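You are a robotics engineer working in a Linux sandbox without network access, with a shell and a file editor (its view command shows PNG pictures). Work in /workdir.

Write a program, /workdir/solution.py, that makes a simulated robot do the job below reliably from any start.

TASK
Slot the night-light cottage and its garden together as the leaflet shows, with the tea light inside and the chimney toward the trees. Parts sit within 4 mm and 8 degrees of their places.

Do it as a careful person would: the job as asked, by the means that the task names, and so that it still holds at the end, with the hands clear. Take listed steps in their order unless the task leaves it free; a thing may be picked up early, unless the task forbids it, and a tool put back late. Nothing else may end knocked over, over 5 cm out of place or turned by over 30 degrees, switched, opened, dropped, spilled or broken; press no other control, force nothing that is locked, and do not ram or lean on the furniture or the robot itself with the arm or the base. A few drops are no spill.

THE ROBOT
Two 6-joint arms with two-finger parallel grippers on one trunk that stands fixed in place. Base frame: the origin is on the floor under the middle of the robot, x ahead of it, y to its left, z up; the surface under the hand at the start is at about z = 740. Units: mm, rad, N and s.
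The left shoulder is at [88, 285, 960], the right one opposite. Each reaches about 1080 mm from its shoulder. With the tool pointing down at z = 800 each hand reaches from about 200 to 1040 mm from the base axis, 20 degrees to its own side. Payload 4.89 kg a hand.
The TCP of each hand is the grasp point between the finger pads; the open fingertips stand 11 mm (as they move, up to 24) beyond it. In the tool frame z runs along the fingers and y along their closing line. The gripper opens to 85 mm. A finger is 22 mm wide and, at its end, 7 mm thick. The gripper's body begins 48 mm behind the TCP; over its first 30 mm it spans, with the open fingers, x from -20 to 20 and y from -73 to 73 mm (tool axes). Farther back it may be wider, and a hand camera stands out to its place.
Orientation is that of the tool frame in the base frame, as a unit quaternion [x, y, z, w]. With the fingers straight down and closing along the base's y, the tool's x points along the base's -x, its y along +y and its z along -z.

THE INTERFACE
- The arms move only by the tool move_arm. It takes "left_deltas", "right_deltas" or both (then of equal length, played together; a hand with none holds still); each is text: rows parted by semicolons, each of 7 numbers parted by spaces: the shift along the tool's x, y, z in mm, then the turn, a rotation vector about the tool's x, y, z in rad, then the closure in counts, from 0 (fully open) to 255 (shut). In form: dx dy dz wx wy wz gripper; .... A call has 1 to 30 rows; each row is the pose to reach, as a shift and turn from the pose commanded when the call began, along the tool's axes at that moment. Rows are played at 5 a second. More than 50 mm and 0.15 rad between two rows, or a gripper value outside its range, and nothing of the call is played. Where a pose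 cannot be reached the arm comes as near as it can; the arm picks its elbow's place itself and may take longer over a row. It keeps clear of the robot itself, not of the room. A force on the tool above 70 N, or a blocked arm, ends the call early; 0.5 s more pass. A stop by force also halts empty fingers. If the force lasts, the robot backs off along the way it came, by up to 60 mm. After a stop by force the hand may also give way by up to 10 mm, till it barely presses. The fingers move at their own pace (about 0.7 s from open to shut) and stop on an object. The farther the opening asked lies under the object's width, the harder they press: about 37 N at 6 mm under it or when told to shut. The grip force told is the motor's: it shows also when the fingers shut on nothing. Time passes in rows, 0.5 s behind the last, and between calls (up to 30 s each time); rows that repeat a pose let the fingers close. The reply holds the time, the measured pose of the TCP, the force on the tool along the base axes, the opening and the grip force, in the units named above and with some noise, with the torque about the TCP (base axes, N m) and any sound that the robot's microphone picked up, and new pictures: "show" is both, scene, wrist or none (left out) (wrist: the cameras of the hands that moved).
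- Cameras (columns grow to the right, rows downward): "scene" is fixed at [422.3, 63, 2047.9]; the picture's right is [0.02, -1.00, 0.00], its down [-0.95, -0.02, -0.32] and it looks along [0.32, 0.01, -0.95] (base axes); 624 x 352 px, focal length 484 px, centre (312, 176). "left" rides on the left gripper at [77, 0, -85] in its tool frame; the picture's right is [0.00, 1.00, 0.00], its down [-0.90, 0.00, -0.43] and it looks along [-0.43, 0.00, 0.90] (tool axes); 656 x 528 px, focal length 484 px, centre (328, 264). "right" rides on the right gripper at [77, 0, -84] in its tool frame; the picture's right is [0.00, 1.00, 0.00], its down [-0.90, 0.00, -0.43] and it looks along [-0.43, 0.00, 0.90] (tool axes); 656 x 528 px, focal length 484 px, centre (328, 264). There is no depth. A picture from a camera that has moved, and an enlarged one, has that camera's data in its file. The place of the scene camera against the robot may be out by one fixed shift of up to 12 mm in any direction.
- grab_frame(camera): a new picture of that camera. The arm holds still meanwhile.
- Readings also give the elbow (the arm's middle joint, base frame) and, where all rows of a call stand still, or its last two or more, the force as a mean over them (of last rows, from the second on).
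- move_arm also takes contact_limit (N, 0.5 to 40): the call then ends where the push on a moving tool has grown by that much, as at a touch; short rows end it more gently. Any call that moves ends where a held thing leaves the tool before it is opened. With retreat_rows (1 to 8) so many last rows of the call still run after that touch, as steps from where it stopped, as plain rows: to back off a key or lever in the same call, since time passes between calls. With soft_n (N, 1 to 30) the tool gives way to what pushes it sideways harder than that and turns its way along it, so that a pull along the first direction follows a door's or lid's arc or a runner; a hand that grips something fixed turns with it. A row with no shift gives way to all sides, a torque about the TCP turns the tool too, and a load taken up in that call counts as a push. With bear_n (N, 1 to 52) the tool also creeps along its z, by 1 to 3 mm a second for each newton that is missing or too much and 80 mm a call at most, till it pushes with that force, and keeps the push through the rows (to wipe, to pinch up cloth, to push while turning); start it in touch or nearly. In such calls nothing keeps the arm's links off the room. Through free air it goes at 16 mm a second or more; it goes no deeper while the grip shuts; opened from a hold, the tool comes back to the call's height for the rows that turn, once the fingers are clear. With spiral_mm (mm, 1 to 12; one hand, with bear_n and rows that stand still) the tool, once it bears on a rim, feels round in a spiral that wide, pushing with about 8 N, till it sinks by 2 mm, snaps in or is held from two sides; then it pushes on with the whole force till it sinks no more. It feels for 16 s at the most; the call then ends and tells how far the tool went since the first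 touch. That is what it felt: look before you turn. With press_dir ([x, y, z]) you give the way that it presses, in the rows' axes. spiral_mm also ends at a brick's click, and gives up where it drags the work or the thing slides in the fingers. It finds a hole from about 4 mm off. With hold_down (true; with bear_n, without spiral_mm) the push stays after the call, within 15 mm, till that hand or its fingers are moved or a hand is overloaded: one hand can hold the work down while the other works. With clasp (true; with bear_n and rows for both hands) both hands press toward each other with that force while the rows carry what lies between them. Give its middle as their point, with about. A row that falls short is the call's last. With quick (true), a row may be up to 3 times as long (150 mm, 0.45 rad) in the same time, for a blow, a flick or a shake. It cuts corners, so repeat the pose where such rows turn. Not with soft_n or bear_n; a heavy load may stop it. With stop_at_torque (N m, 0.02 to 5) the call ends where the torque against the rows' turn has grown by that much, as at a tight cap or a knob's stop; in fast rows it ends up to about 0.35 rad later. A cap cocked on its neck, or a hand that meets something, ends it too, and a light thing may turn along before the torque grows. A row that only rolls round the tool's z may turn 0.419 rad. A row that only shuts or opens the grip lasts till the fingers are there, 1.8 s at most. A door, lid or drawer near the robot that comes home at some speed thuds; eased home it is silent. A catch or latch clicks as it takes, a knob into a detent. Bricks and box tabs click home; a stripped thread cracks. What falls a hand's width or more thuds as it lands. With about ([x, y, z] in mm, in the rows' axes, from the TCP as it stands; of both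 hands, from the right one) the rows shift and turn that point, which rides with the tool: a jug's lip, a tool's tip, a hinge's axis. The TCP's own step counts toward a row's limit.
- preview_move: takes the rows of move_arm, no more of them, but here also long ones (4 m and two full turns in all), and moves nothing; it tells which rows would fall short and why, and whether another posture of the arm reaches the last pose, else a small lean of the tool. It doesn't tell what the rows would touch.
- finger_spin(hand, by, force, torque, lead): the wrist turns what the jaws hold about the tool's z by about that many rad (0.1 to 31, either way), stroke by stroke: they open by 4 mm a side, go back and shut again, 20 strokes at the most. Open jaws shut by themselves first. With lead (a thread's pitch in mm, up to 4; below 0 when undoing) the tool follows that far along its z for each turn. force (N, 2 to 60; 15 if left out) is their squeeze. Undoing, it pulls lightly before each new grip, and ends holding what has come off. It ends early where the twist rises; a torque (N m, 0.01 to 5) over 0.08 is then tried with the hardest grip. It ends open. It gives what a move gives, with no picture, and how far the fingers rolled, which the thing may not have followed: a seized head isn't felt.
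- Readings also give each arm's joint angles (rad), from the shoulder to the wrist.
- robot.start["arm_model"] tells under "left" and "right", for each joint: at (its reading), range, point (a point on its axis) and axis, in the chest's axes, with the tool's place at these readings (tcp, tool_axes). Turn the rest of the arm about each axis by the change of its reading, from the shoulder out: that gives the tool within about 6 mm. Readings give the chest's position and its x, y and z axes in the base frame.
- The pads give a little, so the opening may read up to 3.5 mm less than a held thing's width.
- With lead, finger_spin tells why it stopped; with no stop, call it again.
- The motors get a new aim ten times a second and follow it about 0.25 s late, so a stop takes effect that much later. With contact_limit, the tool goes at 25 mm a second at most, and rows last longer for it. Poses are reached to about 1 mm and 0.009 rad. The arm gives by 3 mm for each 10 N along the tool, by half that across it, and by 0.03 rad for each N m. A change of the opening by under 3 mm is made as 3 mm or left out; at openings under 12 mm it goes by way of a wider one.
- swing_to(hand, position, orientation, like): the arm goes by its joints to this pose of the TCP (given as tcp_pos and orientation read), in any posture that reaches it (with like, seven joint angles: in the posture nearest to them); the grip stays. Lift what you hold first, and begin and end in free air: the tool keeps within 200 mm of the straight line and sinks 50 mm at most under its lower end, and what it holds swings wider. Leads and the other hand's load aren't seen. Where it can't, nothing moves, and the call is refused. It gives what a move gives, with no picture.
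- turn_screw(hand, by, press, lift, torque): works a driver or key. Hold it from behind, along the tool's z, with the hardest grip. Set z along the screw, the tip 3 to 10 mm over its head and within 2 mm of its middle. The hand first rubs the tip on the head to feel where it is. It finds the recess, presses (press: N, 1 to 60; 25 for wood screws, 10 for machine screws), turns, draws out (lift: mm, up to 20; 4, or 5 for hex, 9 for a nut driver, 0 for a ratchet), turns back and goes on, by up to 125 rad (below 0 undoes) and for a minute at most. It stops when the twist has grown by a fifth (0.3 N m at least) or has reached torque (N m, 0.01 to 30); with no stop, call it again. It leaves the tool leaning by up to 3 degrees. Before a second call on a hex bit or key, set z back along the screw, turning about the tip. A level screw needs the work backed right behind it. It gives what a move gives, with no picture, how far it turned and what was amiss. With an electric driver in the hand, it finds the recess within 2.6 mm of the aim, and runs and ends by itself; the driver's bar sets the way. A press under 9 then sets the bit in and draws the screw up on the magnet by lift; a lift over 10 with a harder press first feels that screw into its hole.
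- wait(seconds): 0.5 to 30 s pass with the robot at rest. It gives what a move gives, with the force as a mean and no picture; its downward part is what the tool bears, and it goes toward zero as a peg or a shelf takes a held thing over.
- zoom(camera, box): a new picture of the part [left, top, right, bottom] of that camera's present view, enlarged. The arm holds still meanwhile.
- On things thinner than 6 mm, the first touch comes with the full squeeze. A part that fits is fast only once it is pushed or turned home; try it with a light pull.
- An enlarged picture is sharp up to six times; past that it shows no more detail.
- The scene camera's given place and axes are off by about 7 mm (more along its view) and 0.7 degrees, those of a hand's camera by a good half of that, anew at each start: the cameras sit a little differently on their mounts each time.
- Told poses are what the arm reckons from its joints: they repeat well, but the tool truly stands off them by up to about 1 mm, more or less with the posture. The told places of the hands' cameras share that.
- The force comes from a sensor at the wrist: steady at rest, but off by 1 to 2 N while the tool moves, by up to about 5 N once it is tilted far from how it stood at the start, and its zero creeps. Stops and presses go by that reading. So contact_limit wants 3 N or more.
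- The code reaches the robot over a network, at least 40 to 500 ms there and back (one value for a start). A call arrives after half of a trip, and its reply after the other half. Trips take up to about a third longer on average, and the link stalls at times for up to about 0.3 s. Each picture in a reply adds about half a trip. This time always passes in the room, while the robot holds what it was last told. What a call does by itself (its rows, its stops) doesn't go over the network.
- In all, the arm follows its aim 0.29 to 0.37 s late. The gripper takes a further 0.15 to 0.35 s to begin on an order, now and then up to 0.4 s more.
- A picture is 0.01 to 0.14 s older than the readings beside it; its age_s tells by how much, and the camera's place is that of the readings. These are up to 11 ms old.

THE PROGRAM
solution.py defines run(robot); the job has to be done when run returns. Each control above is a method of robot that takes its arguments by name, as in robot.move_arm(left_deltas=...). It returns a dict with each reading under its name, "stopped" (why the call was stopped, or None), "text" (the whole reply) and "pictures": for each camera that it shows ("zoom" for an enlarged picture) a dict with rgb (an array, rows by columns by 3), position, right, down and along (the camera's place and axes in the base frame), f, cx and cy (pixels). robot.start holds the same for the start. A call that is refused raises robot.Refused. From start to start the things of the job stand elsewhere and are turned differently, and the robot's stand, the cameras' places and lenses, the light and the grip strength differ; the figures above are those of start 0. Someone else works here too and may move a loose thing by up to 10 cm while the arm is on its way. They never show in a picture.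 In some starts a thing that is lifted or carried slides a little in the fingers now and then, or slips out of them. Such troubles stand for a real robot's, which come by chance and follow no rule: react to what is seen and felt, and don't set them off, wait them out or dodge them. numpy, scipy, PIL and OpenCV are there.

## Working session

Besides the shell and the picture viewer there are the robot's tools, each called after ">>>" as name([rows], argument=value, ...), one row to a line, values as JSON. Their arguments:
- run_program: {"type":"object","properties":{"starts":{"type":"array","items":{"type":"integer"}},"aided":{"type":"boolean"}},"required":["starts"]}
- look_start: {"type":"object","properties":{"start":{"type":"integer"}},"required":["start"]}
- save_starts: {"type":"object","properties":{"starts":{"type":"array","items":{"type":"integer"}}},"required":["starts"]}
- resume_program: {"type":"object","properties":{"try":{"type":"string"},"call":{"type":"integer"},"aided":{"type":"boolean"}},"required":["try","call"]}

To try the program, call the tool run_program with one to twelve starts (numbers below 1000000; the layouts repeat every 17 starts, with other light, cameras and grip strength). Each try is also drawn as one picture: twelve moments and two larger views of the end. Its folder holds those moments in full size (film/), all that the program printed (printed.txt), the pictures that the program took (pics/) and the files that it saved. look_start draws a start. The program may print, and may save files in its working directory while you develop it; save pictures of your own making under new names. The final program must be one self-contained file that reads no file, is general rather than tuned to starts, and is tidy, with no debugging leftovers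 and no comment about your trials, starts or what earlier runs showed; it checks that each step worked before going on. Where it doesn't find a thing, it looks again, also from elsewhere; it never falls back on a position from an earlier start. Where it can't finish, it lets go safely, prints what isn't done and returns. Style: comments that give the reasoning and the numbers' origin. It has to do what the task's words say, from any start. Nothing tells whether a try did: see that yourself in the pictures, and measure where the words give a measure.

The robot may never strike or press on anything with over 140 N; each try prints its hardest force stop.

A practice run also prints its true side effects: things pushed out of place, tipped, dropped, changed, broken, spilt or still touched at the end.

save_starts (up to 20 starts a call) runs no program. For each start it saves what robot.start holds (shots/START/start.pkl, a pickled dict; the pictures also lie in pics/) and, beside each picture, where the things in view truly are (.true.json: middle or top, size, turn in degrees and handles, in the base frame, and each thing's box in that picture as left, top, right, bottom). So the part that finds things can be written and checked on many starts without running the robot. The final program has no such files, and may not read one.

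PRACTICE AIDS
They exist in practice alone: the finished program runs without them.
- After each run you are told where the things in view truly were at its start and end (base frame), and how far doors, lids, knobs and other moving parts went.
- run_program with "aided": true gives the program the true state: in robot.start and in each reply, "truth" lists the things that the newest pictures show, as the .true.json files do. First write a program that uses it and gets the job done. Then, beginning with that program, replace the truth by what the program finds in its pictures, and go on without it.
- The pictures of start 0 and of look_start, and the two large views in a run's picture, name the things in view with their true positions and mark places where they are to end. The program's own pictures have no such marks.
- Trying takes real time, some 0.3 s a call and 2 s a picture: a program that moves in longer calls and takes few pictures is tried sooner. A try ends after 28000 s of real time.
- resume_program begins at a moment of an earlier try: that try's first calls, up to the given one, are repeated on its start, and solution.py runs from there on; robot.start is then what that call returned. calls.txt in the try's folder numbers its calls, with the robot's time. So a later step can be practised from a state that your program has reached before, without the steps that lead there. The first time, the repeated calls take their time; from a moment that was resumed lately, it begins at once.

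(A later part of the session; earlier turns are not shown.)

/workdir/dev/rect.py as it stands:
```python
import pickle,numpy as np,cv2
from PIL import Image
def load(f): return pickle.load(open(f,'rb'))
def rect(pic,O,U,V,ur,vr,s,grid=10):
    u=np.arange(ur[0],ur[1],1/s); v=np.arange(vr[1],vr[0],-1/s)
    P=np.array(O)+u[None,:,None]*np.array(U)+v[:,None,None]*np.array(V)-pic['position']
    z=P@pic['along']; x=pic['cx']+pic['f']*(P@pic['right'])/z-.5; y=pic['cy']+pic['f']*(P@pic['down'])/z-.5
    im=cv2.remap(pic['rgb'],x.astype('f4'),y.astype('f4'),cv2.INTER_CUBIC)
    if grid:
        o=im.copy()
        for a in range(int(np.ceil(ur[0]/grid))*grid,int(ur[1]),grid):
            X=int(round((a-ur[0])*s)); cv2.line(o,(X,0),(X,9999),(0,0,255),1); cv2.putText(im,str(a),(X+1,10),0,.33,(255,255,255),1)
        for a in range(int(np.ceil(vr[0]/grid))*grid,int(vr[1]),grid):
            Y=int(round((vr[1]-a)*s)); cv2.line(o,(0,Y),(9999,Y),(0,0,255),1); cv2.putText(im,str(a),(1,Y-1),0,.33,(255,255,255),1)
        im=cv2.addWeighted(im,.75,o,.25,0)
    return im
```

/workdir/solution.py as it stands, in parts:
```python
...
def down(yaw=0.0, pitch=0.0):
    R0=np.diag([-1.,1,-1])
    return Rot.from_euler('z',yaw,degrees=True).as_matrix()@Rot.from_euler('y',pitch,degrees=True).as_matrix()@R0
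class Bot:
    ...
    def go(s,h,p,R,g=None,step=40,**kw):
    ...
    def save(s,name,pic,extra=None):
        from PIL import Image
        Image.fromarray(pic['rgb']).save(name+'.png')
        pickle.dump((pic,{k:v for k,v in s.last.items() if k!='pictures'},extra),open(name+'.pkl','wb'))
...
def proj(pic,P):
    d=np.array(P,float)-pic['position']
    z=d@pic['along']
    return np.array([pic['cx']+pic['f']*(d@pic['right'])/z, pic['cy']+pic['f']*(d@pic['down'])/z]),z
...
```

```bash
cd /workdir
mkdir -p dev/src; cat > dev/src/a_head.py <<'E'
"""Slots the night-light cottage and its garden together, in the order of the leaflet.

The kit is known by its shapes. Every thing is found by fitting its shape to the hand cameras'
pictures, and is looked at again before it is gripped, while it is held and after it is let go.
Lengths are in mm; a pose is a 4 x 4 matrix in the robot's base frame.
"""
import copy
import functools
import itertools

import cv2
import numpy as np
from scipy.spatial import cKDTree
from scipy.spatial.transform import Rotation

X, Y, Z = np.eye(3)
HANDS = ('left', 'right')
OTHER = {'left': 'right', 'right': 'left'}


class Trouble(Exception):
    """A step did not work out; the caller looks again and tries anew."""


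# ---------------------------------------------------------------- poses

def pose(p=(0, 0, 0), R=None):
    T = np.eye(4)
    T[:3, 3] = p
    if R is not None:
        T[:3, :3] = R
    return T


def shift(x=0.0, y=0.0, z=0.0):
    return pose((x, y, z))


def turn(axis, degrees):
    return pose(R=cv2.Rodrigues(np.radians(degrees) * np.asarray(axis, float))[0])


def twist(xi):
    """The pose of a shift xi[:3] and a rotation vector xi[3:]."""
    return pose(xi[:3], cv2.Rodrigues(np.array(xi[3:], float))[0])


def untwist(T):
    return np.r_[T[:3, 3], Rotation.from_matrix(T[:3, :3]).as_rotvec()]


def inv(T):
    return pose(-T[:3, :3].T @ T[:3, 3], T[:3, :3].T)


def apply(T, points):
    return np.asarray(points, float) @ T[:3, :3].T + T[:3, 3]


def moved(T, by):
    """T shifted along the base axes."""
    return pose(T[:3, 3] + by, T[:3, :3])


def unit(v):
    v = np.asarray(v, float)
    return v / np.maximum(np.linalg.norm(v, axis=-1, keepdims=True), 1e-9)


def angle(a, b):
    return np.degrees(np.arccos(np.clip(unit(a) @ unit(b), -1, 1)))


def gap(A, B):
    """Distance (mm) and angle (degrees) between two poses."""
    xi = untwist(inv(A) @ B)
    return np.linalg.norm(xi[:3]), np.degrees(np.linalg.norm(xi[3:]))


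def yaw_of(T):
    return np.degrees(np.arctan2(T[1, 0], T[0, 0]))


def tool_pose(p, along, closing):
    """The tool at p, its fingers pointing 'along' and closing as nearly as can be along 'closing'."""
    z = unit(along)
    x = unit(np.cross(closing, z))
    return pose(p, np.c_[x, np.cross(z, x), z])


def between(A, B, share):
    """The pose part of the way from A to B: a straight shift and an even turn."""
    return A @ twist(untwist(inv(A) @ B) * share)

E
cat > dev/src/b_shapes.py <<'E'

# ---------------------------------------------------------------- shapes

MATERIALS = ['unknown', 'hand', 'pad', 'lawn', 'ply', 'cut', 'cream', 'pane', 'pink', 'tile', 'green', 'teal',
             'picket', 'stone', 'pot', 'cap', 'stalk', 'wax', 'flame', 'rack', 'paper']
MATERIAL = {name: i for i, name in enumerate(MATERIALS)}
STANDING = pose(R=np.c_[X, Z, -Y])     # an outline's (x, y) become a standing plate's (x, z)
END_ON = pose(R=np.c_[Y, Z, X])        # an outline's (x, y) become the (y, z) of a cross section


def loop_area(loop):
    """The vector normal to a flat loop whose length is the loop's area."""
    return np.cross(loop, np.roll(loop, -1, 0)).sum(0) / 2


def wound(outline, sense=1):
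    """The outline running anticlockwise, or for sense -1 clockwise."""
    flat = np.c_[np.asarray(outline, float), np.zeros(len(outline))]
    return flat if loop_area(flat)[2] * sense > 0 else flat[::-1]


def mirrored(half):
    """A whole outline from the points of its right half."""
    return list(half) + [(-x, y) for x, y in half[::-1] if x > 0]


def rectangle(x, y, half_x, half_y, radius=0):
    arc = np.radians([0, 30, 60, 90] if radius else [0])
    return [(x + sx * (half_x - radius) + radius * np.cos(a + k * np.pi / 2),
             y + sy * (half_y - radius) + radius * np.sin(a + k * np.pi / 2))
            for k, (sx, sy) in enumerate([(1, 1), (-1, 1), (-1, -1), (1, -1)]) for a in arc]


def circle(x, y, radius, corners=20):
    return [(x + radius * np.cos(a), y + radius * np.sin(a)) for a in np.arange(corners) * 2 * np.pi / corners]


class Shape:
    """Flat faces with a material each; the cameras are matched to the edges between them."""

    def __init__(self):
        self.faces, self.materials, self.painted = [], [], []

    def face(self, loops, material, painted=False):
        self.faces.append([np.asarray(loop, float) for loop in loops])
        self.materials.append(MATERIAL[material])
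        self.painted.append(painted)

    def paint(self, outline, height, material, frame=np.eye(4), holes=(), sense=1):
        """A patch of colour on a face."""
        loops = [wound(outline, sense)] + [wound(hole, -sense) for hole in holes]
        self.face([apply(frame, loop + [0, 0, height]) for loop in loops], material, True)
        return self

    def prism(self, outline, low, high, face, rim, frame=np.eye(4), holes=()):
        loops = [wound(outline)] + [wound(hole, -1) for hole in holes]
        top = [apply(frame, loop + [0, 0, high]) for loop in loops]
        bottom = [apply(frame, loop + [0, 0, low]) for loop in loops]
        self.face(top, face)
        self.face([loop[::-1] for loop in bottom], face)
        for t, b in zip(top, bottom):
            for i in range(len(t)):
                self.face([[b[i - 1], b[i], t[i], t[i - 1]]], rim)
        return self

    def lathe(self, profile, material, corners=20):
        """A round body from its (radius, height) points, bottom first."""
        rings = [np.c_[circle(0, 0, r, corners), np.full(corners, h)] for r, h in profile]
        self.face([rings[0][::-1]], material)
        self.face([rings[-1]], material)
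        for b, t in zip(rings, rings[1:]):
            for i in range(corners):
                self.face([[b[i - 1], b[i], t[i], t[i - 1]]], material)
        return self

    def done(self):
        self.materials, self.painted = np.array(self.materials), np.array(self.painted)
        self.normals = unit([loop_area(loops[0]) for loops in self.faces])
        self.anchors = np.array([loops[0].mean(0) for loops in self.faces])
        self.corners = np.vstack([loop for loops in self.faces for loop in loops])
        ends = np.cumsum([0] + [len(loop) for loops in self.faces for loop in loops])
        spans = iter(zip(ends, ends[1:]))
        self.spans = [[next(spans) for _ in loops] for loops in self.faces]
        self.low, self.high = self.corners.min(0), self.corners.max(0)
        self.middle = (self.low + self.high) / 2
        self.radius = np.linalg.norm(self.corners - self.middle, axis=1).max()
        return self

    @functools.cached_property
    def edges(self):
        """Points along all edges: place, direction, the faces on both sides, and the length each stands for."""
        shared = {}
        for i, loops in enumerate(self.faces):
            for loop in loops:
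                for a, b in zip(loop, np.roll(loop, -1, 0)):
                    key = frozenset((tuple(np.round(a, 2)), tuple(np.round(b, 2))))
                    shared.setdefault(key, [a, b]).append(i)
        spacing, rows = np.clip(self.radius / 20, 1.2, 4), []
        for a, b, *sides in shared.values():
            length = np.linalg.norm(b - a)
            n = max(1, round(length / spacing))
            rows += [np.r_[a + (b - a) * (k + 0.5) / n, unit(b - a), sides[0], sides[-1], length / n] for k in range(n)]
        rows = np.array(rows)
        return rows[:, :3], rows[:, 3:6], rows[:, 6].astype(int), rows[:, 7].astype(int), rows[:, 8]

    @functools.cached_property
    def skin(self):
        """Points strewn over all faces, with the face that each lies on."""
        spacing, points, owners = np.clip(self.radius / 12, 2, 5), [], []
        for i, loops in enumerate(self.faces):
            frame = tool_pose(self.anchors[i], self.normals[i], loops[0][1] - loops[0][0])
            flat = [apply(inv(frame), loop)[:, :2].astype(np.float32) for loop in loops]
            low, size = flat[0].min(0), np.ptp(flat[0], axis=0)
            counts = np.maximum(1, np.round(size / spacing)).astype(int)
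            for cell in itertools.product(*map(range, counts)):
                p = tuple(map(float, low + (np.array(cell) + 0.5) / counts * size))
                inside = [cv2.pointPolygonTest(loop, p, False) > 0 for loop in flat]
                if inside[0] and not any(inside[1:]):
                    points.append(apply(frame, p + (0,)))
                    owners.append(i)
        return np.array(points), np.array(owners)

    @functools.cached_property
    def cloud(self):
        """Points that stand for the whole body where it must not be hit."""
        points = np.vstack([self.corners, self.edges[0], self.skin[0]])
        return points[np.unique(np.round(points / 2), axis=0, return_index=True)[1]]


# The kit, measured in enlarged pictures against its catalogue sizes. All plates are 5 thick and
# stand in their own (x, z) plane, lowest edge at z = 0. Tabs are 10.5 long, slots 5.4 wide.
PLY = 5.0
TAB = 10.5
BASE_TOP = 16.0
RECESS_DEPTH = 6.0
COTTAGE = (-45.0, 26.0)                  # the cottage's middle on the base; x runs toward the trees
GABLE_X = 44.0                           # the gables stand this far from that middle
WALL_Y = 28.0                            # and the walls this far
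TREES = {'teal': (76.0, -20.0), 'green': (74.0, 38.0)}
FENCES = [(-86.0, -64.0), (-4.0, -64.0), (76.0, -64.0)]
TOADSTOOLS = [(-102.0, -36.0), (26.0, -34.0)]
ROOF_RISE = 44.1                         # the eaves' lower edge over the base
NOTCH_X = 26.0                           # the chimney's notch in the ridge
RACK_TOP, RACK_FLOOR = 15.0, 4.5


def plate(outline, material, holes=(), panes=()):
    shape = Shape().prism(outline, -PLY / 2, PLY / 2, material, 'cut', STANDING, holes)
    for x, z in panes:
        for dx, dz, side in itertools.product((-4.6, 4.6), (-5.0, 5.0), (1, -1)):
            shape.paint(rectangle(x + dx, z + dz, 3.4, 4.0), side * 2.55, 'pane', STANDING, sense=side)
    return shape.done()


def tab(x, half):
    """A tab's points from left to right, with its chamfers."""
    return [(x - half, TAB), (x - half, 1.8), (x - half + 1.8, 0), (x + half - 1.8, 0), (x + half, 1.8), (x + half, TAB)]


def wall_shape(foot, panes):
    upper = [(56, TAB), (56, 66.5), (48.9, 66.5), (46.7, 63.3), (46.7, 38.5), (41.3, 38.5), (41.3, 63.3), (39.1, 66.5)]
    return plate(mirrored(foot + upper), 'cream', panes=[(x, 41.6) for x in panes])


def gable_shape():
    half = [(23, 0), (25.3, 3.4), (25.3, 28), (30.7, 28), (30.7, 3.4), (33, 0), (40, 0), (40, 49.4), (0, 83)]
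    return plate(mirrored(half), 'pink', panes=[(0, 28.5)])


def stem_shape(material, half_width, height, half_top):
    top, floor = TAB + height, TAB + height / 2
    return plate(mirrored(tab(0, 11)[3:] + [(half_width, TAB), (half_width, TAB + 2.7), (half_top, top), (5.2, top),
                                            (3.2, top - 3), (3.2, floor)]), material)


def crown_shape(material, half_width, height, slot):
    half = [(3.2, slot), (3.2, 3), (5.2, 0), (half_width, 0), (half_width, 2.7), (1.9, height)]
    return plate(mirrored(half), material)


def fence_shape():
    half = tab(0, 20)[3:] + [(30, TAB)]
    for x in (26.3, 15.78, 5.26):
        half += [(x + 3.7, 32.7), (x, 36.5), (x - 3.7, 32.7), (x - 3.7, 28.7)] + [(x - 6.82, 28.7)] * (x > 6)
    return plate(mirrored(half), 'picket', [rectangle(10.52 * k, 20.5, 1.56, 4) for k in range(-2, 3)])


def roof_shape():
    shape = Shape().prism(mirrored([(0, 38.9), (46.3, 0), (49, 0), (49, 4.3), (0, 45.4)]), -62, 62, 'tile', 'tile', END_ON)
    a, b = NOTCH_X - 9.3, NOTCH_X + 9.3
    ridge = [(-53, 43.3), (53, 43.3), (53, 61), (b + 1.2, 61), (b, 59), (b, 54.7), (a, 54.7), (a, 59), (a - 1.2, 61), (-53, 61)]
    shape.prism(ridge, -PLY / 2, PLY / 2, 'tile', 'cut', STANDING)
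    for x in (-38, 38):
        shape.prism([(-15.5, 25.9), (15.5, 25.9), (0, 38.9)], x - 2.5, x + 2.5, 'rack', 'cut', END_ON)
    return shape.done()


def chimney_shape():
    fork = mirrored([(2.8, 13.5), (2.8, 3.8), (7.5, 0), (10, 0), (10, 35)])
    shape = Shape().prism(fork, -9, 9, 'stone', 'stone', END_ON)
    return shape.lathe([(5, 35), (4.4, 42.5), (5.2, 44)], 'pot', 12).done()


def light_shape():
    shape = Shape().lathe([(18.2, 0), (19, 0.8), (19, 15.2), (18.2, 16)], 'wax', 28)
    return shape.lathe([(2.8, 16), (4.5, 22), (3, 29), (0.7, 34)], 'flame', 10).done()


def toadstool_shape():
    shape = Shape().lathe([(3.2, 0), (4, 1), (4, 20)], 'stalk', 14)
    return shape.lathe([(10, 20), (11, 21), (11, 26), (9.4, 30), (6, 33), (2, 34)], 'cap').done()


def base_shape():
    x, y = COTTAGE
    slots = [(x, y + WALL_Y, 30.2), (x - 26, y - WALL_Y, 11.2), (x + 26, y - WALL_Y, 11.2)]
    garden = [(*p, 11.2) for p in TREES.values()] + [(*p, 20.2) for p in FENCES]
    holes = [rectangle(*slot, 2.7) for slot in slots + garden] + [circle(*p, 4.2, 12) for p in TOADSTOOLS]
    shape = Shape().prism(rectangle(0, 0, 122, 80, 6), 0, BASE_TOP, 'ply', 'cut', holes=holes + [circle(x, y, 19.5, 28)])
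    shape.paint(circle(x, y, 19.5, 28), BASE_TOP - RECESS_DEPTH, 'ply')
    bare = [(-53, -77), (-53, -5.2), (-92, -5.2), (-92, 57.2), (2, 57.2), (2, -5.2), (-37, -5.2), (-37, -77)]
    lawn = rectangle(0, 0, 119, 77, 4)
    spared = [rectangle(u, v, half + 0.7, 3.4) for u, v, half in garden] + [circle(*p, 4.9, 12) for p in TOADSTOOLS]
    return shape.paint(lawn[:12] + bare + lawn[12:], BASE_TOP + 0.02, 'lawn', holes=spared).done()


def rack_shape(half_x, half_slot):
    slots = [rectangle(0, y, half_slot, 3) for y in (-60, -20, 20, 60)]
    return Shape().prism(rectangle(0, 0, half_x, 80, 4), 0, RACK_TOP, 'rack', 'rack', holes=slots).done()


def tray_shape():
    holes = [circle(x, -22, 4.5, 12) for x in (-30, 30)]
    return Shape().prism(rectangle(0, 0, 85, 42, 3), 0, 15, 'rack', 'rack', holes=holes).done()


ARCH = [(9 * np.cos(a), 37.5 + 9 * np.sin(a)) for a in np.radians([90, 67, 45, 22, 0])]
SHAPES = {
    'base': base_shape(), 'wall rack': rack_shape(68, 61), 'tree rack': rack_shape(85, 79), 'tray': tray_shape(),
    'tea light': light_shape(), 'roof': roof_shape(), 'chimney': chimney_shape(), 'toadstool': toadstool_shape(),
    'door wall': wall_shape([(0, 46.5)] + ARCH[1:] + [(9, TAB)] + tab(26, 11), (-26, 26)),
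    'window wall': wall_shape(tab(0, 30)[3:], (-25, 0, 25)), 'gable': gable_shape(), 'fence': fence_shape(),
    'teal stem': stem_shape('teal', 21, 44, 9.2), 'green stem': stem_shape('green', 25, 62, 9.4),
    'teal crown': crown_shape('teal', 21, 70, 22.6), 'green crown': crown_shape('green', 25, 90, 31.6),
}


class Thing:
    """A shape at a pose."""

    def __init__(self, kind, T, shape=None):
        self.kind, self.T, self.shape = kind, T, shape or SHAPES[kind]

    @property
    def middle(self):
        return apply(self.T, self.shape.middle)

    @property
    def cloud(self):
        return apply(self.T, self.shape.cloud)


# ---------------------------------------------------------------- the gripper's shape

def fingertip(opening):
    """How far the fingertips stand beyond the TCP: they swing on 57 mm links."""
    return np.sqrt(57.15 ** 2 - (opening / 2 - 4.9) ** 2) - 32.6


@functools.lru_cache(maxsize=None)
def gripper_boxes(opening):
    """The gripper as boxes (pose, half sizes) in the tool frame; the two pads come first, the camera last."""
    a, t = opening / 2, fingertip(opening)
    swing = np.arcsin((a - 4.9) / 57.15) - np.radians(33.7)
    knuckle = (30.6 + 31.8 * np.cos(swing), -83.1 - 31.8 * np.sin(swing))
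    # Each link: its two ends in (y, z), half its thickness and half its width along x.
    links = [((a + 3.25, t), (a + 3.25, t - 37.5), 3.25, 11), ((a + 10.3, t - 7), (a + 10.3, t - 40), 4, 8),
             ((a + 1, t - 46), (a + 31, t - 50), 7.5, 14), ((a + 25.7, t - 51), knuckle, 8, 14),
             ((a + 7.8, t - 40), (12.7, -76.6), 6.5, 19.5), ((30.6, -83.1), knuckle, 9, 9)]
    boxes = []
    for (p, q, thick, wide), side in itertools.product(links, (1, -1)):
        p, q = np.array([0, side * p[0], p[1]]), np.array([0, side * q[0], q[1]])
        boxes.append((tool_pose((p + q) / 2, q - p, np.cross(q - p, X)), (wide, thick, np.linalg.norm(q - p) / 2)))
    # Palm (two boxes), body, wrist, the box opposite the camera, the camera's bracket, the camera.
    for x, z, half in [(0, -59, (20, 32, 11)), (0, -82, (24, 43, 13)), (0, -126, (38, 38, 34)), (0, -225, (45, 45, 65)),
                       (-42, -101, (14, 16, 20)), (50, -114, (20, 7, 14)), (77, -101, (19, 15, 19))]:
        boxes.append((shift(x, 0, z), half))
    return np.array([box[0] for box in boxes]), np.array([box[1] for box in boxes], float)


@functools.lru_cache(maxsize=None)
def gripper_shape(opening, own_view):
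    """The gripper as a camera sees it; its own camera sees only fingers and palm."""
    shape = Shape()
    frames, halves = gripper_boxes(opening)
    for frame, half in list(zip(frames, halves))[2:14 if own_view else None]:
        shape.prism(rectangle(0, 0, half[0] + 1, half[1] + 1), -half[2] - 1, half[2] + 1, 'hand', 'hand', frame)
    t = fingertip(opening)
    pad = [(11, t - 37.5), (-11, t - 37.5)] + rectangle(0, t - 10, 11, 10, 5)[7::-1]
    for side in (1, -1):
        ends = sorted((side * opening / 2, side * (opening / 2 + 6.5)))
        shape.prism(pad, *ends, 'pad', 'pad', STANDING)
    return shape.done()

E
cat > dev/src/c_vision.py <<'E'

# ---------------------------------------------------------------- pictures

class View:
    """One picture with its camera. 'fix' corrects the told pose of the camera."""

    def __init__(self, picture, fix=np.eye(4), cast=np.zeros(3)):
        axes = np.c_[picture['right'], picture['down'], picture['along']]
        self.told = pose(picture['position'], Rotation.from_matrix(axes).as_matrix())
        self.T = self.told @ fix
        self.f, self.centre = picture['f'], np.array([picture['cx'], picture['cy']])
        self.rgb, self.cast = np.asarray(picture['rgb']), cast
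        self.hands = []                  # the grippers as they stood, for they hide things

    @property
    def size(self):
        return np.array(self.rgb.shape[1::-1])

    def project(self, points):
        """Pixel places (0 at the picture's rim) and depths."""
        p = (np.asarray(points) - self.T[:3, 3]) @ self.T[:3, :3]
        return p[..., :2] / np.maximum(p[..., 2:], 1) * self.f + self.centre, p[..., 2]

    def ray(self, pixel):
        d = (np.asarray(pixel, float) - self.centre) / self.f
        return unit(np.concatenate([d, np.ones_like(d[..., :1])], -1) @ self.T[:3, :3].T)

    def on_level(self, pixel, z):
        d = self.ray(pixel)
        return self.T[:3, 3] + d * (z - self.T[2, 3]) / np.minimum(d[..., 2:], -0.05)

    def inside(self, pixels, rim=0):
        return np.all((pixels > rim) & (pixels < self.size - rim), axis=-1)

    @functools.cached_property
    def logs(self):
        """Logarithms of the colours, in which shade is a mere offset; 10 counts keep grain in the dark down."""
        return np.log(cv2.GaussianBlur(self.rgb.astype(np.float32), (0, 0), 0.8) + 10)


def sample(image, pixels):
    """The image's values at pixel places of shape (n, m, 2)."""
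    return cv2.remap(image, (pixels - 0.5).astype(np.float32), None, cv2.INTER_LINEAR, borderMode=cv2.BORDER_REPLICATE)


def clip_near(loop):
    """The part of a loop (camera frame) that lies in front of the camera."""
    kept = []
    for a, b in zip(loop, np.roll(loop, -1, 0)):
        if a[2] >= 5:
            kept.append(a)
        if (a[2] >= 5) != (b[2] >= 5):
            kept.append(a + (b - a) * (5 - a[2]) / (b[2] - a[2]))
    return np.array(kept).reshape(-1, 3)


class Drawing:
    """What a view should show: for each pixel the thing, its face, its material and 1 / depth."""

    def __init__(self, view, things):
        self.things = list(things) + view.hands
        width, height = view.size
        self.nearness = np.zeros((height, width), np.float32)
        code = np.zeros((height, width), np.int32)
        owners, faces, materials = [-1], [-1], [0]
        xs, ys = [((np.arange(n) + 0.5 - c) / view.f).astype(np.float32) for n, c in zip(view.size, view.centre)]
        for number, thing in enumerate(self.things):
            shape, T = thing.shape, inv(view.T) @ thing.T
            corners, normals = apply(T, shape.corners), shape.normals @ T[:3, :3].T
            pixels = corners[:, :2] / np.maximum(corners[:, 2:], 5) * view.f + view.centre - 0.5
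            cut = corners[:, 2].min() < 5
            if corners[:, 2].max() < 5 or not cut and (np.any(pixels.max(0) < 0) or np.any(pixels.min(0) > view.size)):
                continue
            fixed = np.round(np.clip(pixels, -2e4, 2e4) * 16).astype(np.int32)
            offsets = np.sum(normals * apply(T, shape.anchors), axis=1)
            for i in np.flatnonzero(offsets < -1e-3):
                loops = [fixed[a:b] for a, b in shape.spans[i]]
                if cut:
                    loops = [clip_near(corners[a:b]) for a, b in shape.spans[i]]
                    if len(loops[0]) < 3:
                        continue
                    loops = [np.clip(p[:, :2] / p[:, 2:] * view.f + view.centre - 0.5, -2e4, 2e4) for p in loops if len(p)]
                    loops = [np.round(p * 16).astype(np.int32) for p in loops]
                x, y, w, h = cv2.boundingRect(loops[0])
                x0, y0 = max(x >> 4, 0), max(y >> 4, 0)
                x1, y1 = min((x + w >> 4) + 2, width), min((y + h >> 4) + 2, height)
                if x0 >= x1 or y0 >= y1:
                    continue
                mask = np.zeros((y1 - y0, x1 - x0), np.uint8)
                cv2.fillPoly(mask, [p - (x0 * 16, y0 * 16) for p in loops], 1, shift=4)
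                a, b, c = (normals[i] / offsets[i]).astype(np.float32)
                near = a * xs[x0:x1] + (b * ys[y0:y1, None] + c)
                # Beyond its rim, the plane of a face seen edge-on would run far toward the camera.
                first, last = shape.spans[i][0]
                np.minimum(near, 1 / max(corners[first:last, 2].min(), 5), out=near)
                wins = (mask > 0) & (near > self.nearness[y0:y1, x0:x1])
                self.nearness[y0:y1, x0:x1][wins] = near[wins]
                code[y0:y1, x0:x1][wins] = len(owners)
                owners.append(number)
                faces.append(i)
                materials.append(shape.materials[i])
        self.code, self.owners, self.faces, self.materials = code, np.array(owners), np.array(faces), np.array(materials)

    def at(self, pixels):
        """Face codes and depths at pixel places."""
        x = np.clip(pixels[..., 0].astype(int), 0, self.code.shape[1] - 1)
        y = np.clip(pixels[..., 1].astype(int), 0, self.code.shape[0] - 1)
        return self.code[y, x], 1 / np.maximum(self.nearness[y, x], 1e-6)


class Outline:
    """The points of a thing's edges that a view should show, and where the picture has them."""
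    SIDE = 5                             # pixels on each side of an edge whose colours are compared

    def __init__(self, view, drawing, thing):
        self.view, self.thing, shape = view, thing, thing.shape
        points, tangents, left, right, lengths = shape.edges
        eye = apply(inv(thing.T), view.T[:3, 3])
        front = np.sum(shape.normals * (eye - shape.anchors), axis=1) > 0
        smooth = np.sum(shape.normals[left] * shape.normals[right], axis=1) > np.cos(np.radians(50))
        smooth &= (shape.materials[left] == shape.materials[right]) & (left != right)
        keep = np.flatnonzero((front[left] | front[right]) & ~(smooth & front[left] & front[right]))
        pixels, depths = view.project(apply(thing.T, points[keep]))
        step = view.project(apply(thing.T, points[keep] + 0.1 * tangents[keep]))[0] - pixels
        normals = unit(step[:, ::-1] * [-1, 1])
        codes, behind = drawing.at(pixels[:, None] + np.arange(-self.SIDE, self.SIDE + 1)[:, None] * normals[:, None])
        owners, faces = drawing.owners[codes], drawing.faces[codes]
        own = owners == drawing.things.index(thing)
        close = slice(self.SIDE - 2, self.SIDE + 3)
        adjoins = own & ((faces == left[keep, None]) | (faces == right[keep, None]))
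        adjoins |= own & smooth[keep, None] & (np.abs(behind - depths[:, None]) < 6)
        hidden = (behind < depths[:, None] - 4) & ~own
        materials = drawing.materials[codes]
        seen = (adjoins[:, close].any(1) & ~hidden[:, close].any(1) & (codes[:, self.SIDE - 2] != codes[:, self.SIDE + 2])
                & ~(materials == MATERIAL['hand']).any(1) & view.inside(pixels, 4) & (depths > 20))
        self.points, self.normals, self.materials = points[keep][seen], normals[seen], materials[seen]
        self.pixels, self.scale = pixels[seen], view.f / depths[seen]
        # An edge seen end-on, or a short one, counts for less.
        self.lengths = (lengths[keep] * np.linalg.norm(step, axis=1) * 10 * depths / view.f)[seen]

    def search(self, reach):
        """Finds each edge within 'reach' mm across itself: where the colour steps, between the expected colours."""
        if not len(self.points):
            self.found, self.quality = self.pixels, np.zeros(0)
            return self
        radius = np.clip(reach * self.scale, 2, 40)
        most, side = int(np.ceil(radius.max())) + 1, self.SIDE
        offsets = np.arange(-most - side, most + side + 1)
        line = self.pixels[:, None] + offsets[:, None] * self.normals[:, None]
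        along = self.normals[:, None, ::-1] * [-1, 1]
        logs = sum(sample(self.view.logs, line + k * along) for k in (-1.2, 0, 1.2)) / 3
        # The place of an edge is taken in plain counts: logarithms would pull it toward the dark side.
        plain = np.exp(logs)
        slope = np.linalg.norm(plain[:, side + 1:1 - side] - plain[:, side - 1:-side - 1], axis=2)
        contrast = np.linalg.norm(logs[:, side + 2:2 - side] - logs[:, side - 2:-side - 2], axis=2)
        costs = colour_costs(logs - self.view.cast)
        rows, shifts = np.arange(len(logs))[:, None], np.arange(2 * most + 1)
        misfit = sum(costs[rows, shifts + k, self.materials[:, k, None]] for k in range(2 * side + 1) if abs(k - side) > 1)
        misfit = misfit / (2 * side - 2)
        peak = np.zeros(slope.shape, bool)
        peak[:, 1:-1] = (slope[:, 1:-1] >= slope[:, :-2]) & (slope[:, 1:-1] > slope[:, 2:])
        away = np.abs(shifts - most) / radius[:, None]
        merit = np.where(peak & (away <= 1), np.minimum(contrast / 0.35, 1) - misfit - 0.25 * away ** 2, -9)
        best, rows = np.clip(merit.argmax(1), 1, 2 * most - 1), rows[:, 0]
        a, b, c = slope[rows, best - 1], slope[rows, best], slope[rows, best + 1]
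        fine = np.clip((a - c) / np.minimum(2 * (a - 2 * b + c), -1e-6), -0.5, 0.5)
        self.found = self.pixels + (best - most + fine)[:, None] * self.normals
        self.quality = np.where(merit[rows, best] > -8, np.clip((contrast[rows, best] - 0.05) / 0.2, 0, 1)
                                * np.clip(1.6 - 1.6 * misfit[rows, best], 0.05, 1), 0)
        return self

    def errors(self):
        """How far each edge point is off (mm), its place, and the error's gradient by that place."""
        world = apply(self.thing.T, self.points)
        pixels, depths = self.view.project(world)
        slant = np.sum(self.normals * (pixels - self.view.centre), axis=1) / self.view.f
        gradient = np.c_[self.normals, -slant] @ self.view.T[:3, :3].T
        return np.sum((pixels - self.found) * self.normals, axis=1) * depths / self.view.f, world, gradient

    def support(self):
        """The length of edge (mm) that the picture bears out, and the length that it should show."""
        near = np.abs(self.errors()[0]) < 0.5 + 1 / self.scale
        return np.array([np.sum(self.lengths * near * self.quality), np.sum(self.lengths)])


class Freedom:
    """A small unknown motion shared by some things or views, each with the frame that it is told in."""

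    def __init__(self, members, mm, degrees):
        self.members = {id(body): (body, frame) for body, frame in members}
        self.spread = np.maximum(np.r_[np.ones(3) * mm, np.radians(np.ones(3) * degrees)], 1e-7)
        self.value = np.zeros(6)

    def move(self, xi):
        self.value += xi
        for key, (body, frame) in self.members.items():
            body.T = frame @ twist(xi) @ inv(frame) @ body.T
            self.members[key] = body, frame @ twist(xi)


def sliding(things, mm=10, degrees=10, rise=0.0):
    """The freedom of things that lie on a level surface and move as one."""
    return Freedom([(thing, pose(things[0].middle)) for thing in things], (mm, mm, rise), (0, 0, degrees))


def floating(thing, mm=10, degrees=10):
    return Freedom([(thing, thing.T @ pose(thing.shape.middle))], mm, degrees)


def fit(views, scene, targets, freedoms, reaches=(4, 2, 0.8)):
    """Moves the freedoms until the targets' edges lie on the pictures' edges.

    Returns for each target the share of its edges that the pictures bear out, and their length.
    """
    for reach in reaches:
        outlines = []
        for view in views:
            drawing = Drawing(view, scene)
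            outlines += [Outline(view, drawing, thing).search(reach) for thing in targets if thing in drawing.things]
        for tolerance in reach * np.array([1, 0.6, 0.4, 0.3]) if freedoms else ():
            H = np.diag(np.concatenate([freedom.spread ** -2.0 for freedom in freedoms]))
            g = H @ np.concatenate([freedom.value for freedom in freedoms])
            for outline in outlines:
                errors, world, gradient = outline.errors()
                J = np.zeros((len(errors), len(g)))
                for (k, freedom), (body, sign) in itertools.product(enumerate(freedoms), [(outline.thing, 1), (outline.view, -1)]):
                    if id(body) in freedom.members:
                        frame = freedom.members[id(body)][1]
                        J[:, 6 * k:6 * k + 3] += sign * gradient @ frame[:3, :3]
                        J[:, 6 * k + 3:6 * k + 6] += sign * np.cross(world - frame[:3, 3], gradient) @ frame[:3, :3]
                # Each 3 mm of edge is good to about half a pixel, and the shapes to 0.2 mm.
                noise = np.hypot(0.2, 0.5 / outline.scale)
                weights = outline.quality * outline.lengths / 3 / noise ** 2
                weights = weights / (1 + (errors / np.maximum(tolerance, noise)) ** 2) ** 2
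                H += J.T @ (J * weights[:, None])
                g += J.T @ (errors * weights)
            covariance = np.linalg.inv(H)
            for k, freedom in enumerate(freedoms):
                freedom.move(-covariance[6 * k:6 * k + 6] @ g)
                freedom.doubt = np.sqrt(np.diag(covariance)[6 * k:6 * k + 6])
    sums = [sum((o.support() for o in outlines if o.thing is thing), np.zeros(2)) for thing in targets]
    return [(good / max(total, 1e-6), total) for good, total in sums]

E
cat > dev/dv.py <<'E'
import sys,glob,pickle,json,time,numpy as np
from PIL import Image
np.set_printoptions(precision=2,suppress=True,linewidth=200)
for f in sorted(glob.glob('/workdir/dev/src/*.py')): exec(compile(open(f).read(),f,'exec'),globals())
def load(f): return pickle.load(open(f,'rb'))
def toolT(rd,h): return pose(rd[h+'_tcp_pos'],Rotation.from_quat(rd[h+'_orientation']).as_matrix())
def overlay(view,scene,targets=None,k=1,box=None):
    d=Drawing(view,scene); im=cv2.resize(view.rgb,None,fx=k,fy=k,interpolation=cv2.INTER_CUBIC)
    for t in (targets or d.things):
        if t not in d.things: continue
        o=Outline(view,d,t).search(1.0); e=o.errors()[0]
        for p,q,ee,sc in zip(o.pixels,o.quality,e,o.scale):
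            cv2.circle(im,tuple(int(round((v*k-.5)*16)) for v in p),14,(0,255,255) if q>.4 and abs(ee)<.5+1/sc else (255,0,255),-1,cv2.LINE_AA,4)
    if box is not None: im=im[int(box[1]*k):int(box[3]*k),int(box[0]*k):int(box[2]*k)]
    return im
def sheet(ims,cols,W,out='/workdir/dev/a.png'):
    ims=[cv2.resize(i,(W,int(i.shape[0]*W/i.shape[1])),interpolation=cv2.INTER_AREA) for i in ims]; H=max(i.shape[0] for i in ims)
    M=np.zeros((H*((len(ims)+cols-1)//cols),W*cols,3),'u1')
    for k,i in enumerate(ims): M[k//cols*H:k//cols*H+i.shape[0],k%cols*W:k%cols*W+W]=i
    Image.fromarray(M).save(out)
E
cat > dev/t2.py <<'E'
from dv import *
import dv
dv.colour_costs=lambda l:np.zeros(l.shape[:-1]+(len(MATERIALS),),'f4')
a=np.radians(25.5); N=np.array([[0,1,0],[-np.cos(a),0,-np.sin(a)],[-np.sin(a),0,np.cos(a)]]).T
res={}
for h in HANDS:
    vs=[];tools=[]
    for i in range(8):
        p,rd,_=load(f'../runs/005_start5/cal_{h}{i}.pkl'); v=View(p); T=pose(rd[h+'_tcp_pos'],v.told[:3,:3]@N.T); tools.append(T)
        v.hands=[Thing('hand',T,gripper_shape(85.1,True))]; vs.append(v)
    base=Thing('base',shift(730,-45,740)@turn(Z,-92))
    t=time.time()
    for it in range(2):
        mount=Freedom([(v,v.T) for v in vs],(5,5,8),.7)
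        own=[Freedom([(v,T),(v.hands[0],T)],.4,.04) for v,T in zip(vs,tools)]
        fr=[mount,sliding([base],3,1,0.01 if it==0 else 5)]+own
        print(fit(vs,[base],[base],fr,(12,8,4,2,.8) if it==0 else (1,.8)))
        print(h,base.T[:3,3],yaw_of(base.T),mount.value*[1,1,1,57.3,57.3,57.3],mount.doubt*[1,1,1,57.3,57.3,57.3],time.time()-t)
        print(np.array([o.value*[1,1,1,57.3,57.3,57.3] for o in own]))
        if it==0: res[h]=twist(mount.value)
        for v,T in zip(vs,tools): v.T=v.told@res[h]; v.hands[0].T=T
    res[h+'v']=vs
pickle.dump({h:res[h] for h in HANDS},open('fix5.pkl','wb'))
sheet([overlay(res['leftv'][2],[base]),overlay(res['rightv'][4],[base])],2,656)
E
cd dev; python3 t2.py
```

```text
[(np.float64(0.9463820407017232), np.float64(26704.207084888076))]
left [729.68 -44.02 740.  ] -92.26588167669446 [-0.5   1.84  0.89  0.26 -0.   -0.34] [0.26 0.19 0.15 0.02 0.06 0.11] 0.5546324253082275
[[ 0.12 -0.07  0.12  0.02  0.02  0.  ]
 [-0.04 -0.03 -0.03  0.02 -0.02 -0.01]
 [ 0.09 -0.15 -0.13 -0.   -0.03 -0.  ]
 [-0.09  0.11 -0.28  0.01 -0.03  0.01]
 [-0.13  0.08  0.18  0.01  0.01 -0.02]
 [ 0.03  0.08  0.27 -0.    0.02 -0.  ]
 [-0.03  0.04 -0.08 -0.03  0.02  0.01]
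 [ 0.03 -0.07 -0.05 -0.    0.02  0.01]]
[(np.float64(0.9464387696747019), np.float64(26709.887885258122))]
left [729.69 -44.02 739.73] -92.26640965924304 [ 0.   -0.23  0.15 -0.   -0.   -0.  ] [0.26 0.39 0.78 0.02 0.06 0.11] 0.7154359817504883
[[ 0.09 -0.06  0.11  0.02  0.01 -0.  ]
 [-0.02 -0.04 -0.03  0.02 -0.02 -0.01]
 [ 0.11 -0.13 -0.11 -0.   -0.03  0.  ]
 [-0.12  0.12 -0.28  0.01 -0.04  0.01]
 [-0.04  0.06  0.16  0.01  0.01 -0.02]
 [ 0.03  0.08  0.27 -0.    0.02 -0.01]
 [-0.02  0.04 -0.08 -0.03  0.02  0.01]
 [-0.03 -0.07 -0.05 -0.    0.02  0.01]]
[(np.float64(0.8596832791761404), np.float64(27036.269200613155))]
right [729.66 -44.92 740.  ] -93.45741121127662 [  2.1   -2.66 -10.78   0.13  -0.13   0.85] [0.27 0.21 0.15 0.03 0.06 0.13] 0.5651464462280273
[[ 0.71 -0.12 -0.42  0.01  0.03 -0.  ]
 [ 0.45 -0.41 -0.75  0.06 -0.02 -0.01]
 [-0.15 -0.43 -0.82  0.01 -0.03  0.01]
 [ 0.6  -0.6  -0.73  0.03  0.    0.02]
 [-2.51  0.38  4.45 -0.05 -0.01 -0.03]
 [ 0.42  0.44 -0.55 -0.01  0.02  0.01]
 [-0.08  0.49 -0.7  -0.02 -0.01 -0.02]
 [ 0.59  0.26 -0.49 -0.04  0.01  0.02]]
[(np.float64(0.9073827173871726), np.float64(26998.804799497342))]
right [730.2  -44.85 738.81] -92.60820694675765 [-0.31 -0.5   0.33 -0.04  0.21 -0.82] [0.27 0.37 0.74 0.03 0.06 0.12] 0.736163854598999
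[[-0.01 -0.04  0.09  0.    0.   -0.01]
 [ 0.08  0.01 -0.12  0.02 -0.02 -0.02]
 [ 0.05 -0.01 -0.13 -0.02 -0.03 -0.01]
 [ 0.01 -0.08 -0.18  0.02 -0.02  0.01]
 [-0.08 -0.01  0.25  0.01  0.04  0.01]
 [ 0.05  0.09  0.12 -0.    0.01  0.01]
 [ 0.01  0.1  -0.06 -0.02  0.01 -0.02]
 [-0.11 -0.05  0.02 -0.02 -0.    0.02]]
```

View /workdir/dev/a.png

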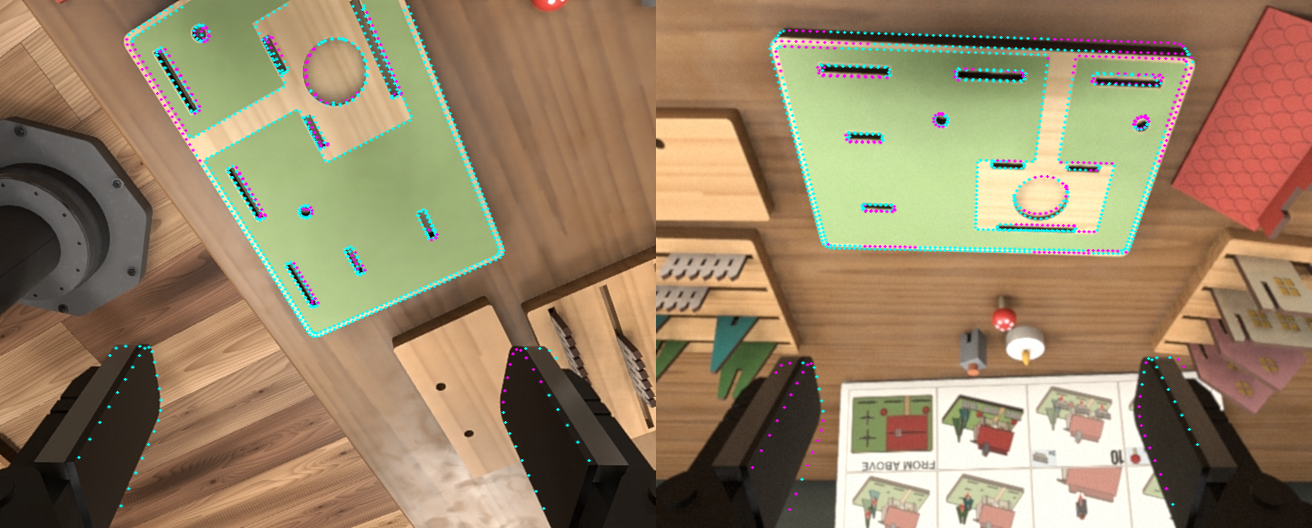

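```bash
cd /workdir/dev; cat >> dv.py <<'E'
_a=np.radians(25.5); NM=np.array([[0,1,0],[-np.cos(_a),0,-np.sin(_a)],[-np.sin(_a),0,np.cos(_a)]]).T
def nocolour():
    globals()['colour_costs']=lambda l:np.zeros(l.shape[:-1]+(len(MATERIALS),),'f4')
def mkview(f,h,fix=np.eye(4)):
    p,rd,_=load(f); v=View(p,fix); v.tool=pose(rd[h+'_tcp_pos'],v.told[:3,:3]@NM.T)
    v.hands=[Thing('hand',v.tool,gripper_shape(round(rd[h+'_opening'],1),True))]; return v
D6=np.array([1,1,1,57.3,57.3,57.3])
E
cat > t2.py <<'E'
from dv import *
nocolour(); res={}
for h in HANDS:
  for sub in ([0,1,2,3,4,5,6,7],[0,1],[2,5],[3,4]):
    vs=[mkview(f'../runs/005_start5/cal_{h}{i}.pkl',h) for i in sub]
    base=Thing('base',shift(730,-45,740)@turn(Z,-92))
    mount=Freedom([(v,v.T) for v in vs],(5,5,8),.7); hands=[v.hands[0] for v in vs]
    fit(vs,[base],hands,[mount],(8,5,3,2,1))
    own=[Freedom([(v,v.tool),(v.hands[0],v.tool)],.3,.04) for v in vs]
    s=fit(vs,[base],[base]+hands,[mount,sliding([base],3,1,5)]+own,(8,4,2,1,.8,.8))
    print(h,base.T[:3,3],round(yaw_of(base.T),2),mount.value*D6,mount.doubt*D6,np.array(s)[:3,0])
    if len(sub)==8: res[h]=inv(vs[0].told)@inv(twist([0]*6))@(vs[0].tool@inv(vs[0].hands[0].T)@vs[0].T)
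pickle.dump(res,open('fix5.pkl','wb'))
R='../runs/007_start5/'; ims=[]
for n,k,T in (('light','tea light',shift(946,1,740)),('chim','chimney',shift(944,-51,740)@turn(Z,-150)),('toad','toadstool',shift(885,-23,740))):
    vs=[mkview(R+f'{n}{i}.pkl','right',res['right']) for i in (0,1)]; t=Thing(k,T)
    print(k,fit(vs,[t],[t],[sliding([t],2,2)],(2,1,.8)),t.T[:3,3]); ims+=[overlay(vs[0],[t],[t])]
sheet(ims,3,520,'b.png')
from rect import rect
ims=[]
for n,h,O,yaw in (('board','right',[857,-311,755],-91),('board','right',[735,-255,755],-91),('rackL2','left',[882.5,209,755],-98)):
    v=mkview(R+n+'.pkl',h,res[h]); T=turn(Z,yaw); O=np.array(O,float)+(T[:3,1]*20 if O[0]==857 else 0)
    pic=dict(position=v.T[:3,3],right=v.T[:3,0],down=v.T[:3,1],along=v.T[:3,2],f=v.f,cx=v.centre[0],cy=v.centre[1],rgb=v.rgb)
    ims.append(rect(pic,O,T[:3,0],T[:3,1],(-100,100),(-95,95),2.6,20))
sheet(ims,3,520,'c.png')
Image.fromarray(np.vstack([np.array(Image.open(f)) for f in ('b.png','c.png')])).save('a.png')
E
python3 t2.py
```

```text
left [729.9  -44.07 739.56] -92.22 [-0.71  2.71  1.57  0.37  0.03 -0.36] [0.12 0.06 0.09 0.02 0.04 0.06] [0.95 0.69 0.97]
left [730.41 -44.62 740.25] -92.32 [-0.5   3.06  1.12  0.31 -0.07 -0.34] [0.22 0.12 0.17 0.05 0.07 0.11] [0.95 0.71 0.97]
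left [729.78 -44.12 739.08] -92.17 [-1.02  2.73  2.14  0.41  0.1  -0.4 ] [0.23 0.1  0.13 0.04 0.08 0.11] [0.94 0.72 0.71]
left [729.65 -44.51 741.26] -92.46 [ 0.09  3.01  0.02  0.27 -0.17 -0.22] [0.23 0.1  0.13 0.04 0.08 0.09] [0.94 1.   0.86]
right [730.43 -45.32 734.82] -92.62 [-1.07  0.79 -4.89  0.79  0.32  0.16] [0.15 0.08 0.1  0.02 0.04 0.07] [0.83 0.57 0.7 ]
right [721.25 -43.77 730.93] -90.52 [-2.2   3.03 -1.23  2.76 -0.52 -2.4 ] [0.39 0.19 0.25 0.08 0.11 0.2 ] [0.45 0.67 0.72]
right [730.2  -44.83 733.07] -91.15 [-4.66  0.45 -4.12  0.95  1.36 -0.9 ] [0.32 0.13 0.17 0.05 0.1  0.16] [0.86 0.71 0.6 ]
right [728.27 -47.07 735.86] -93.43 [ 0.75  2.17 -5.18  1.15 -0.43  0.66] [0.26 0.14 0.2  0.05 0.08 0.12] [0.72 0.67 0.61]
tea light [(np.float64(0.7239942868528887), np.float64(311.6228547227498))] [948.49   0.33 740.  ]
chimney [(np.float64(0.8294864179413901), np.float64(388.28282753233134))] [946.57 -51.82 740.  ]
toadstool [(np.float64(0.8276193918594241), np.float64(185.23766611000713))] [887.16 -23.64 740.  ]
```

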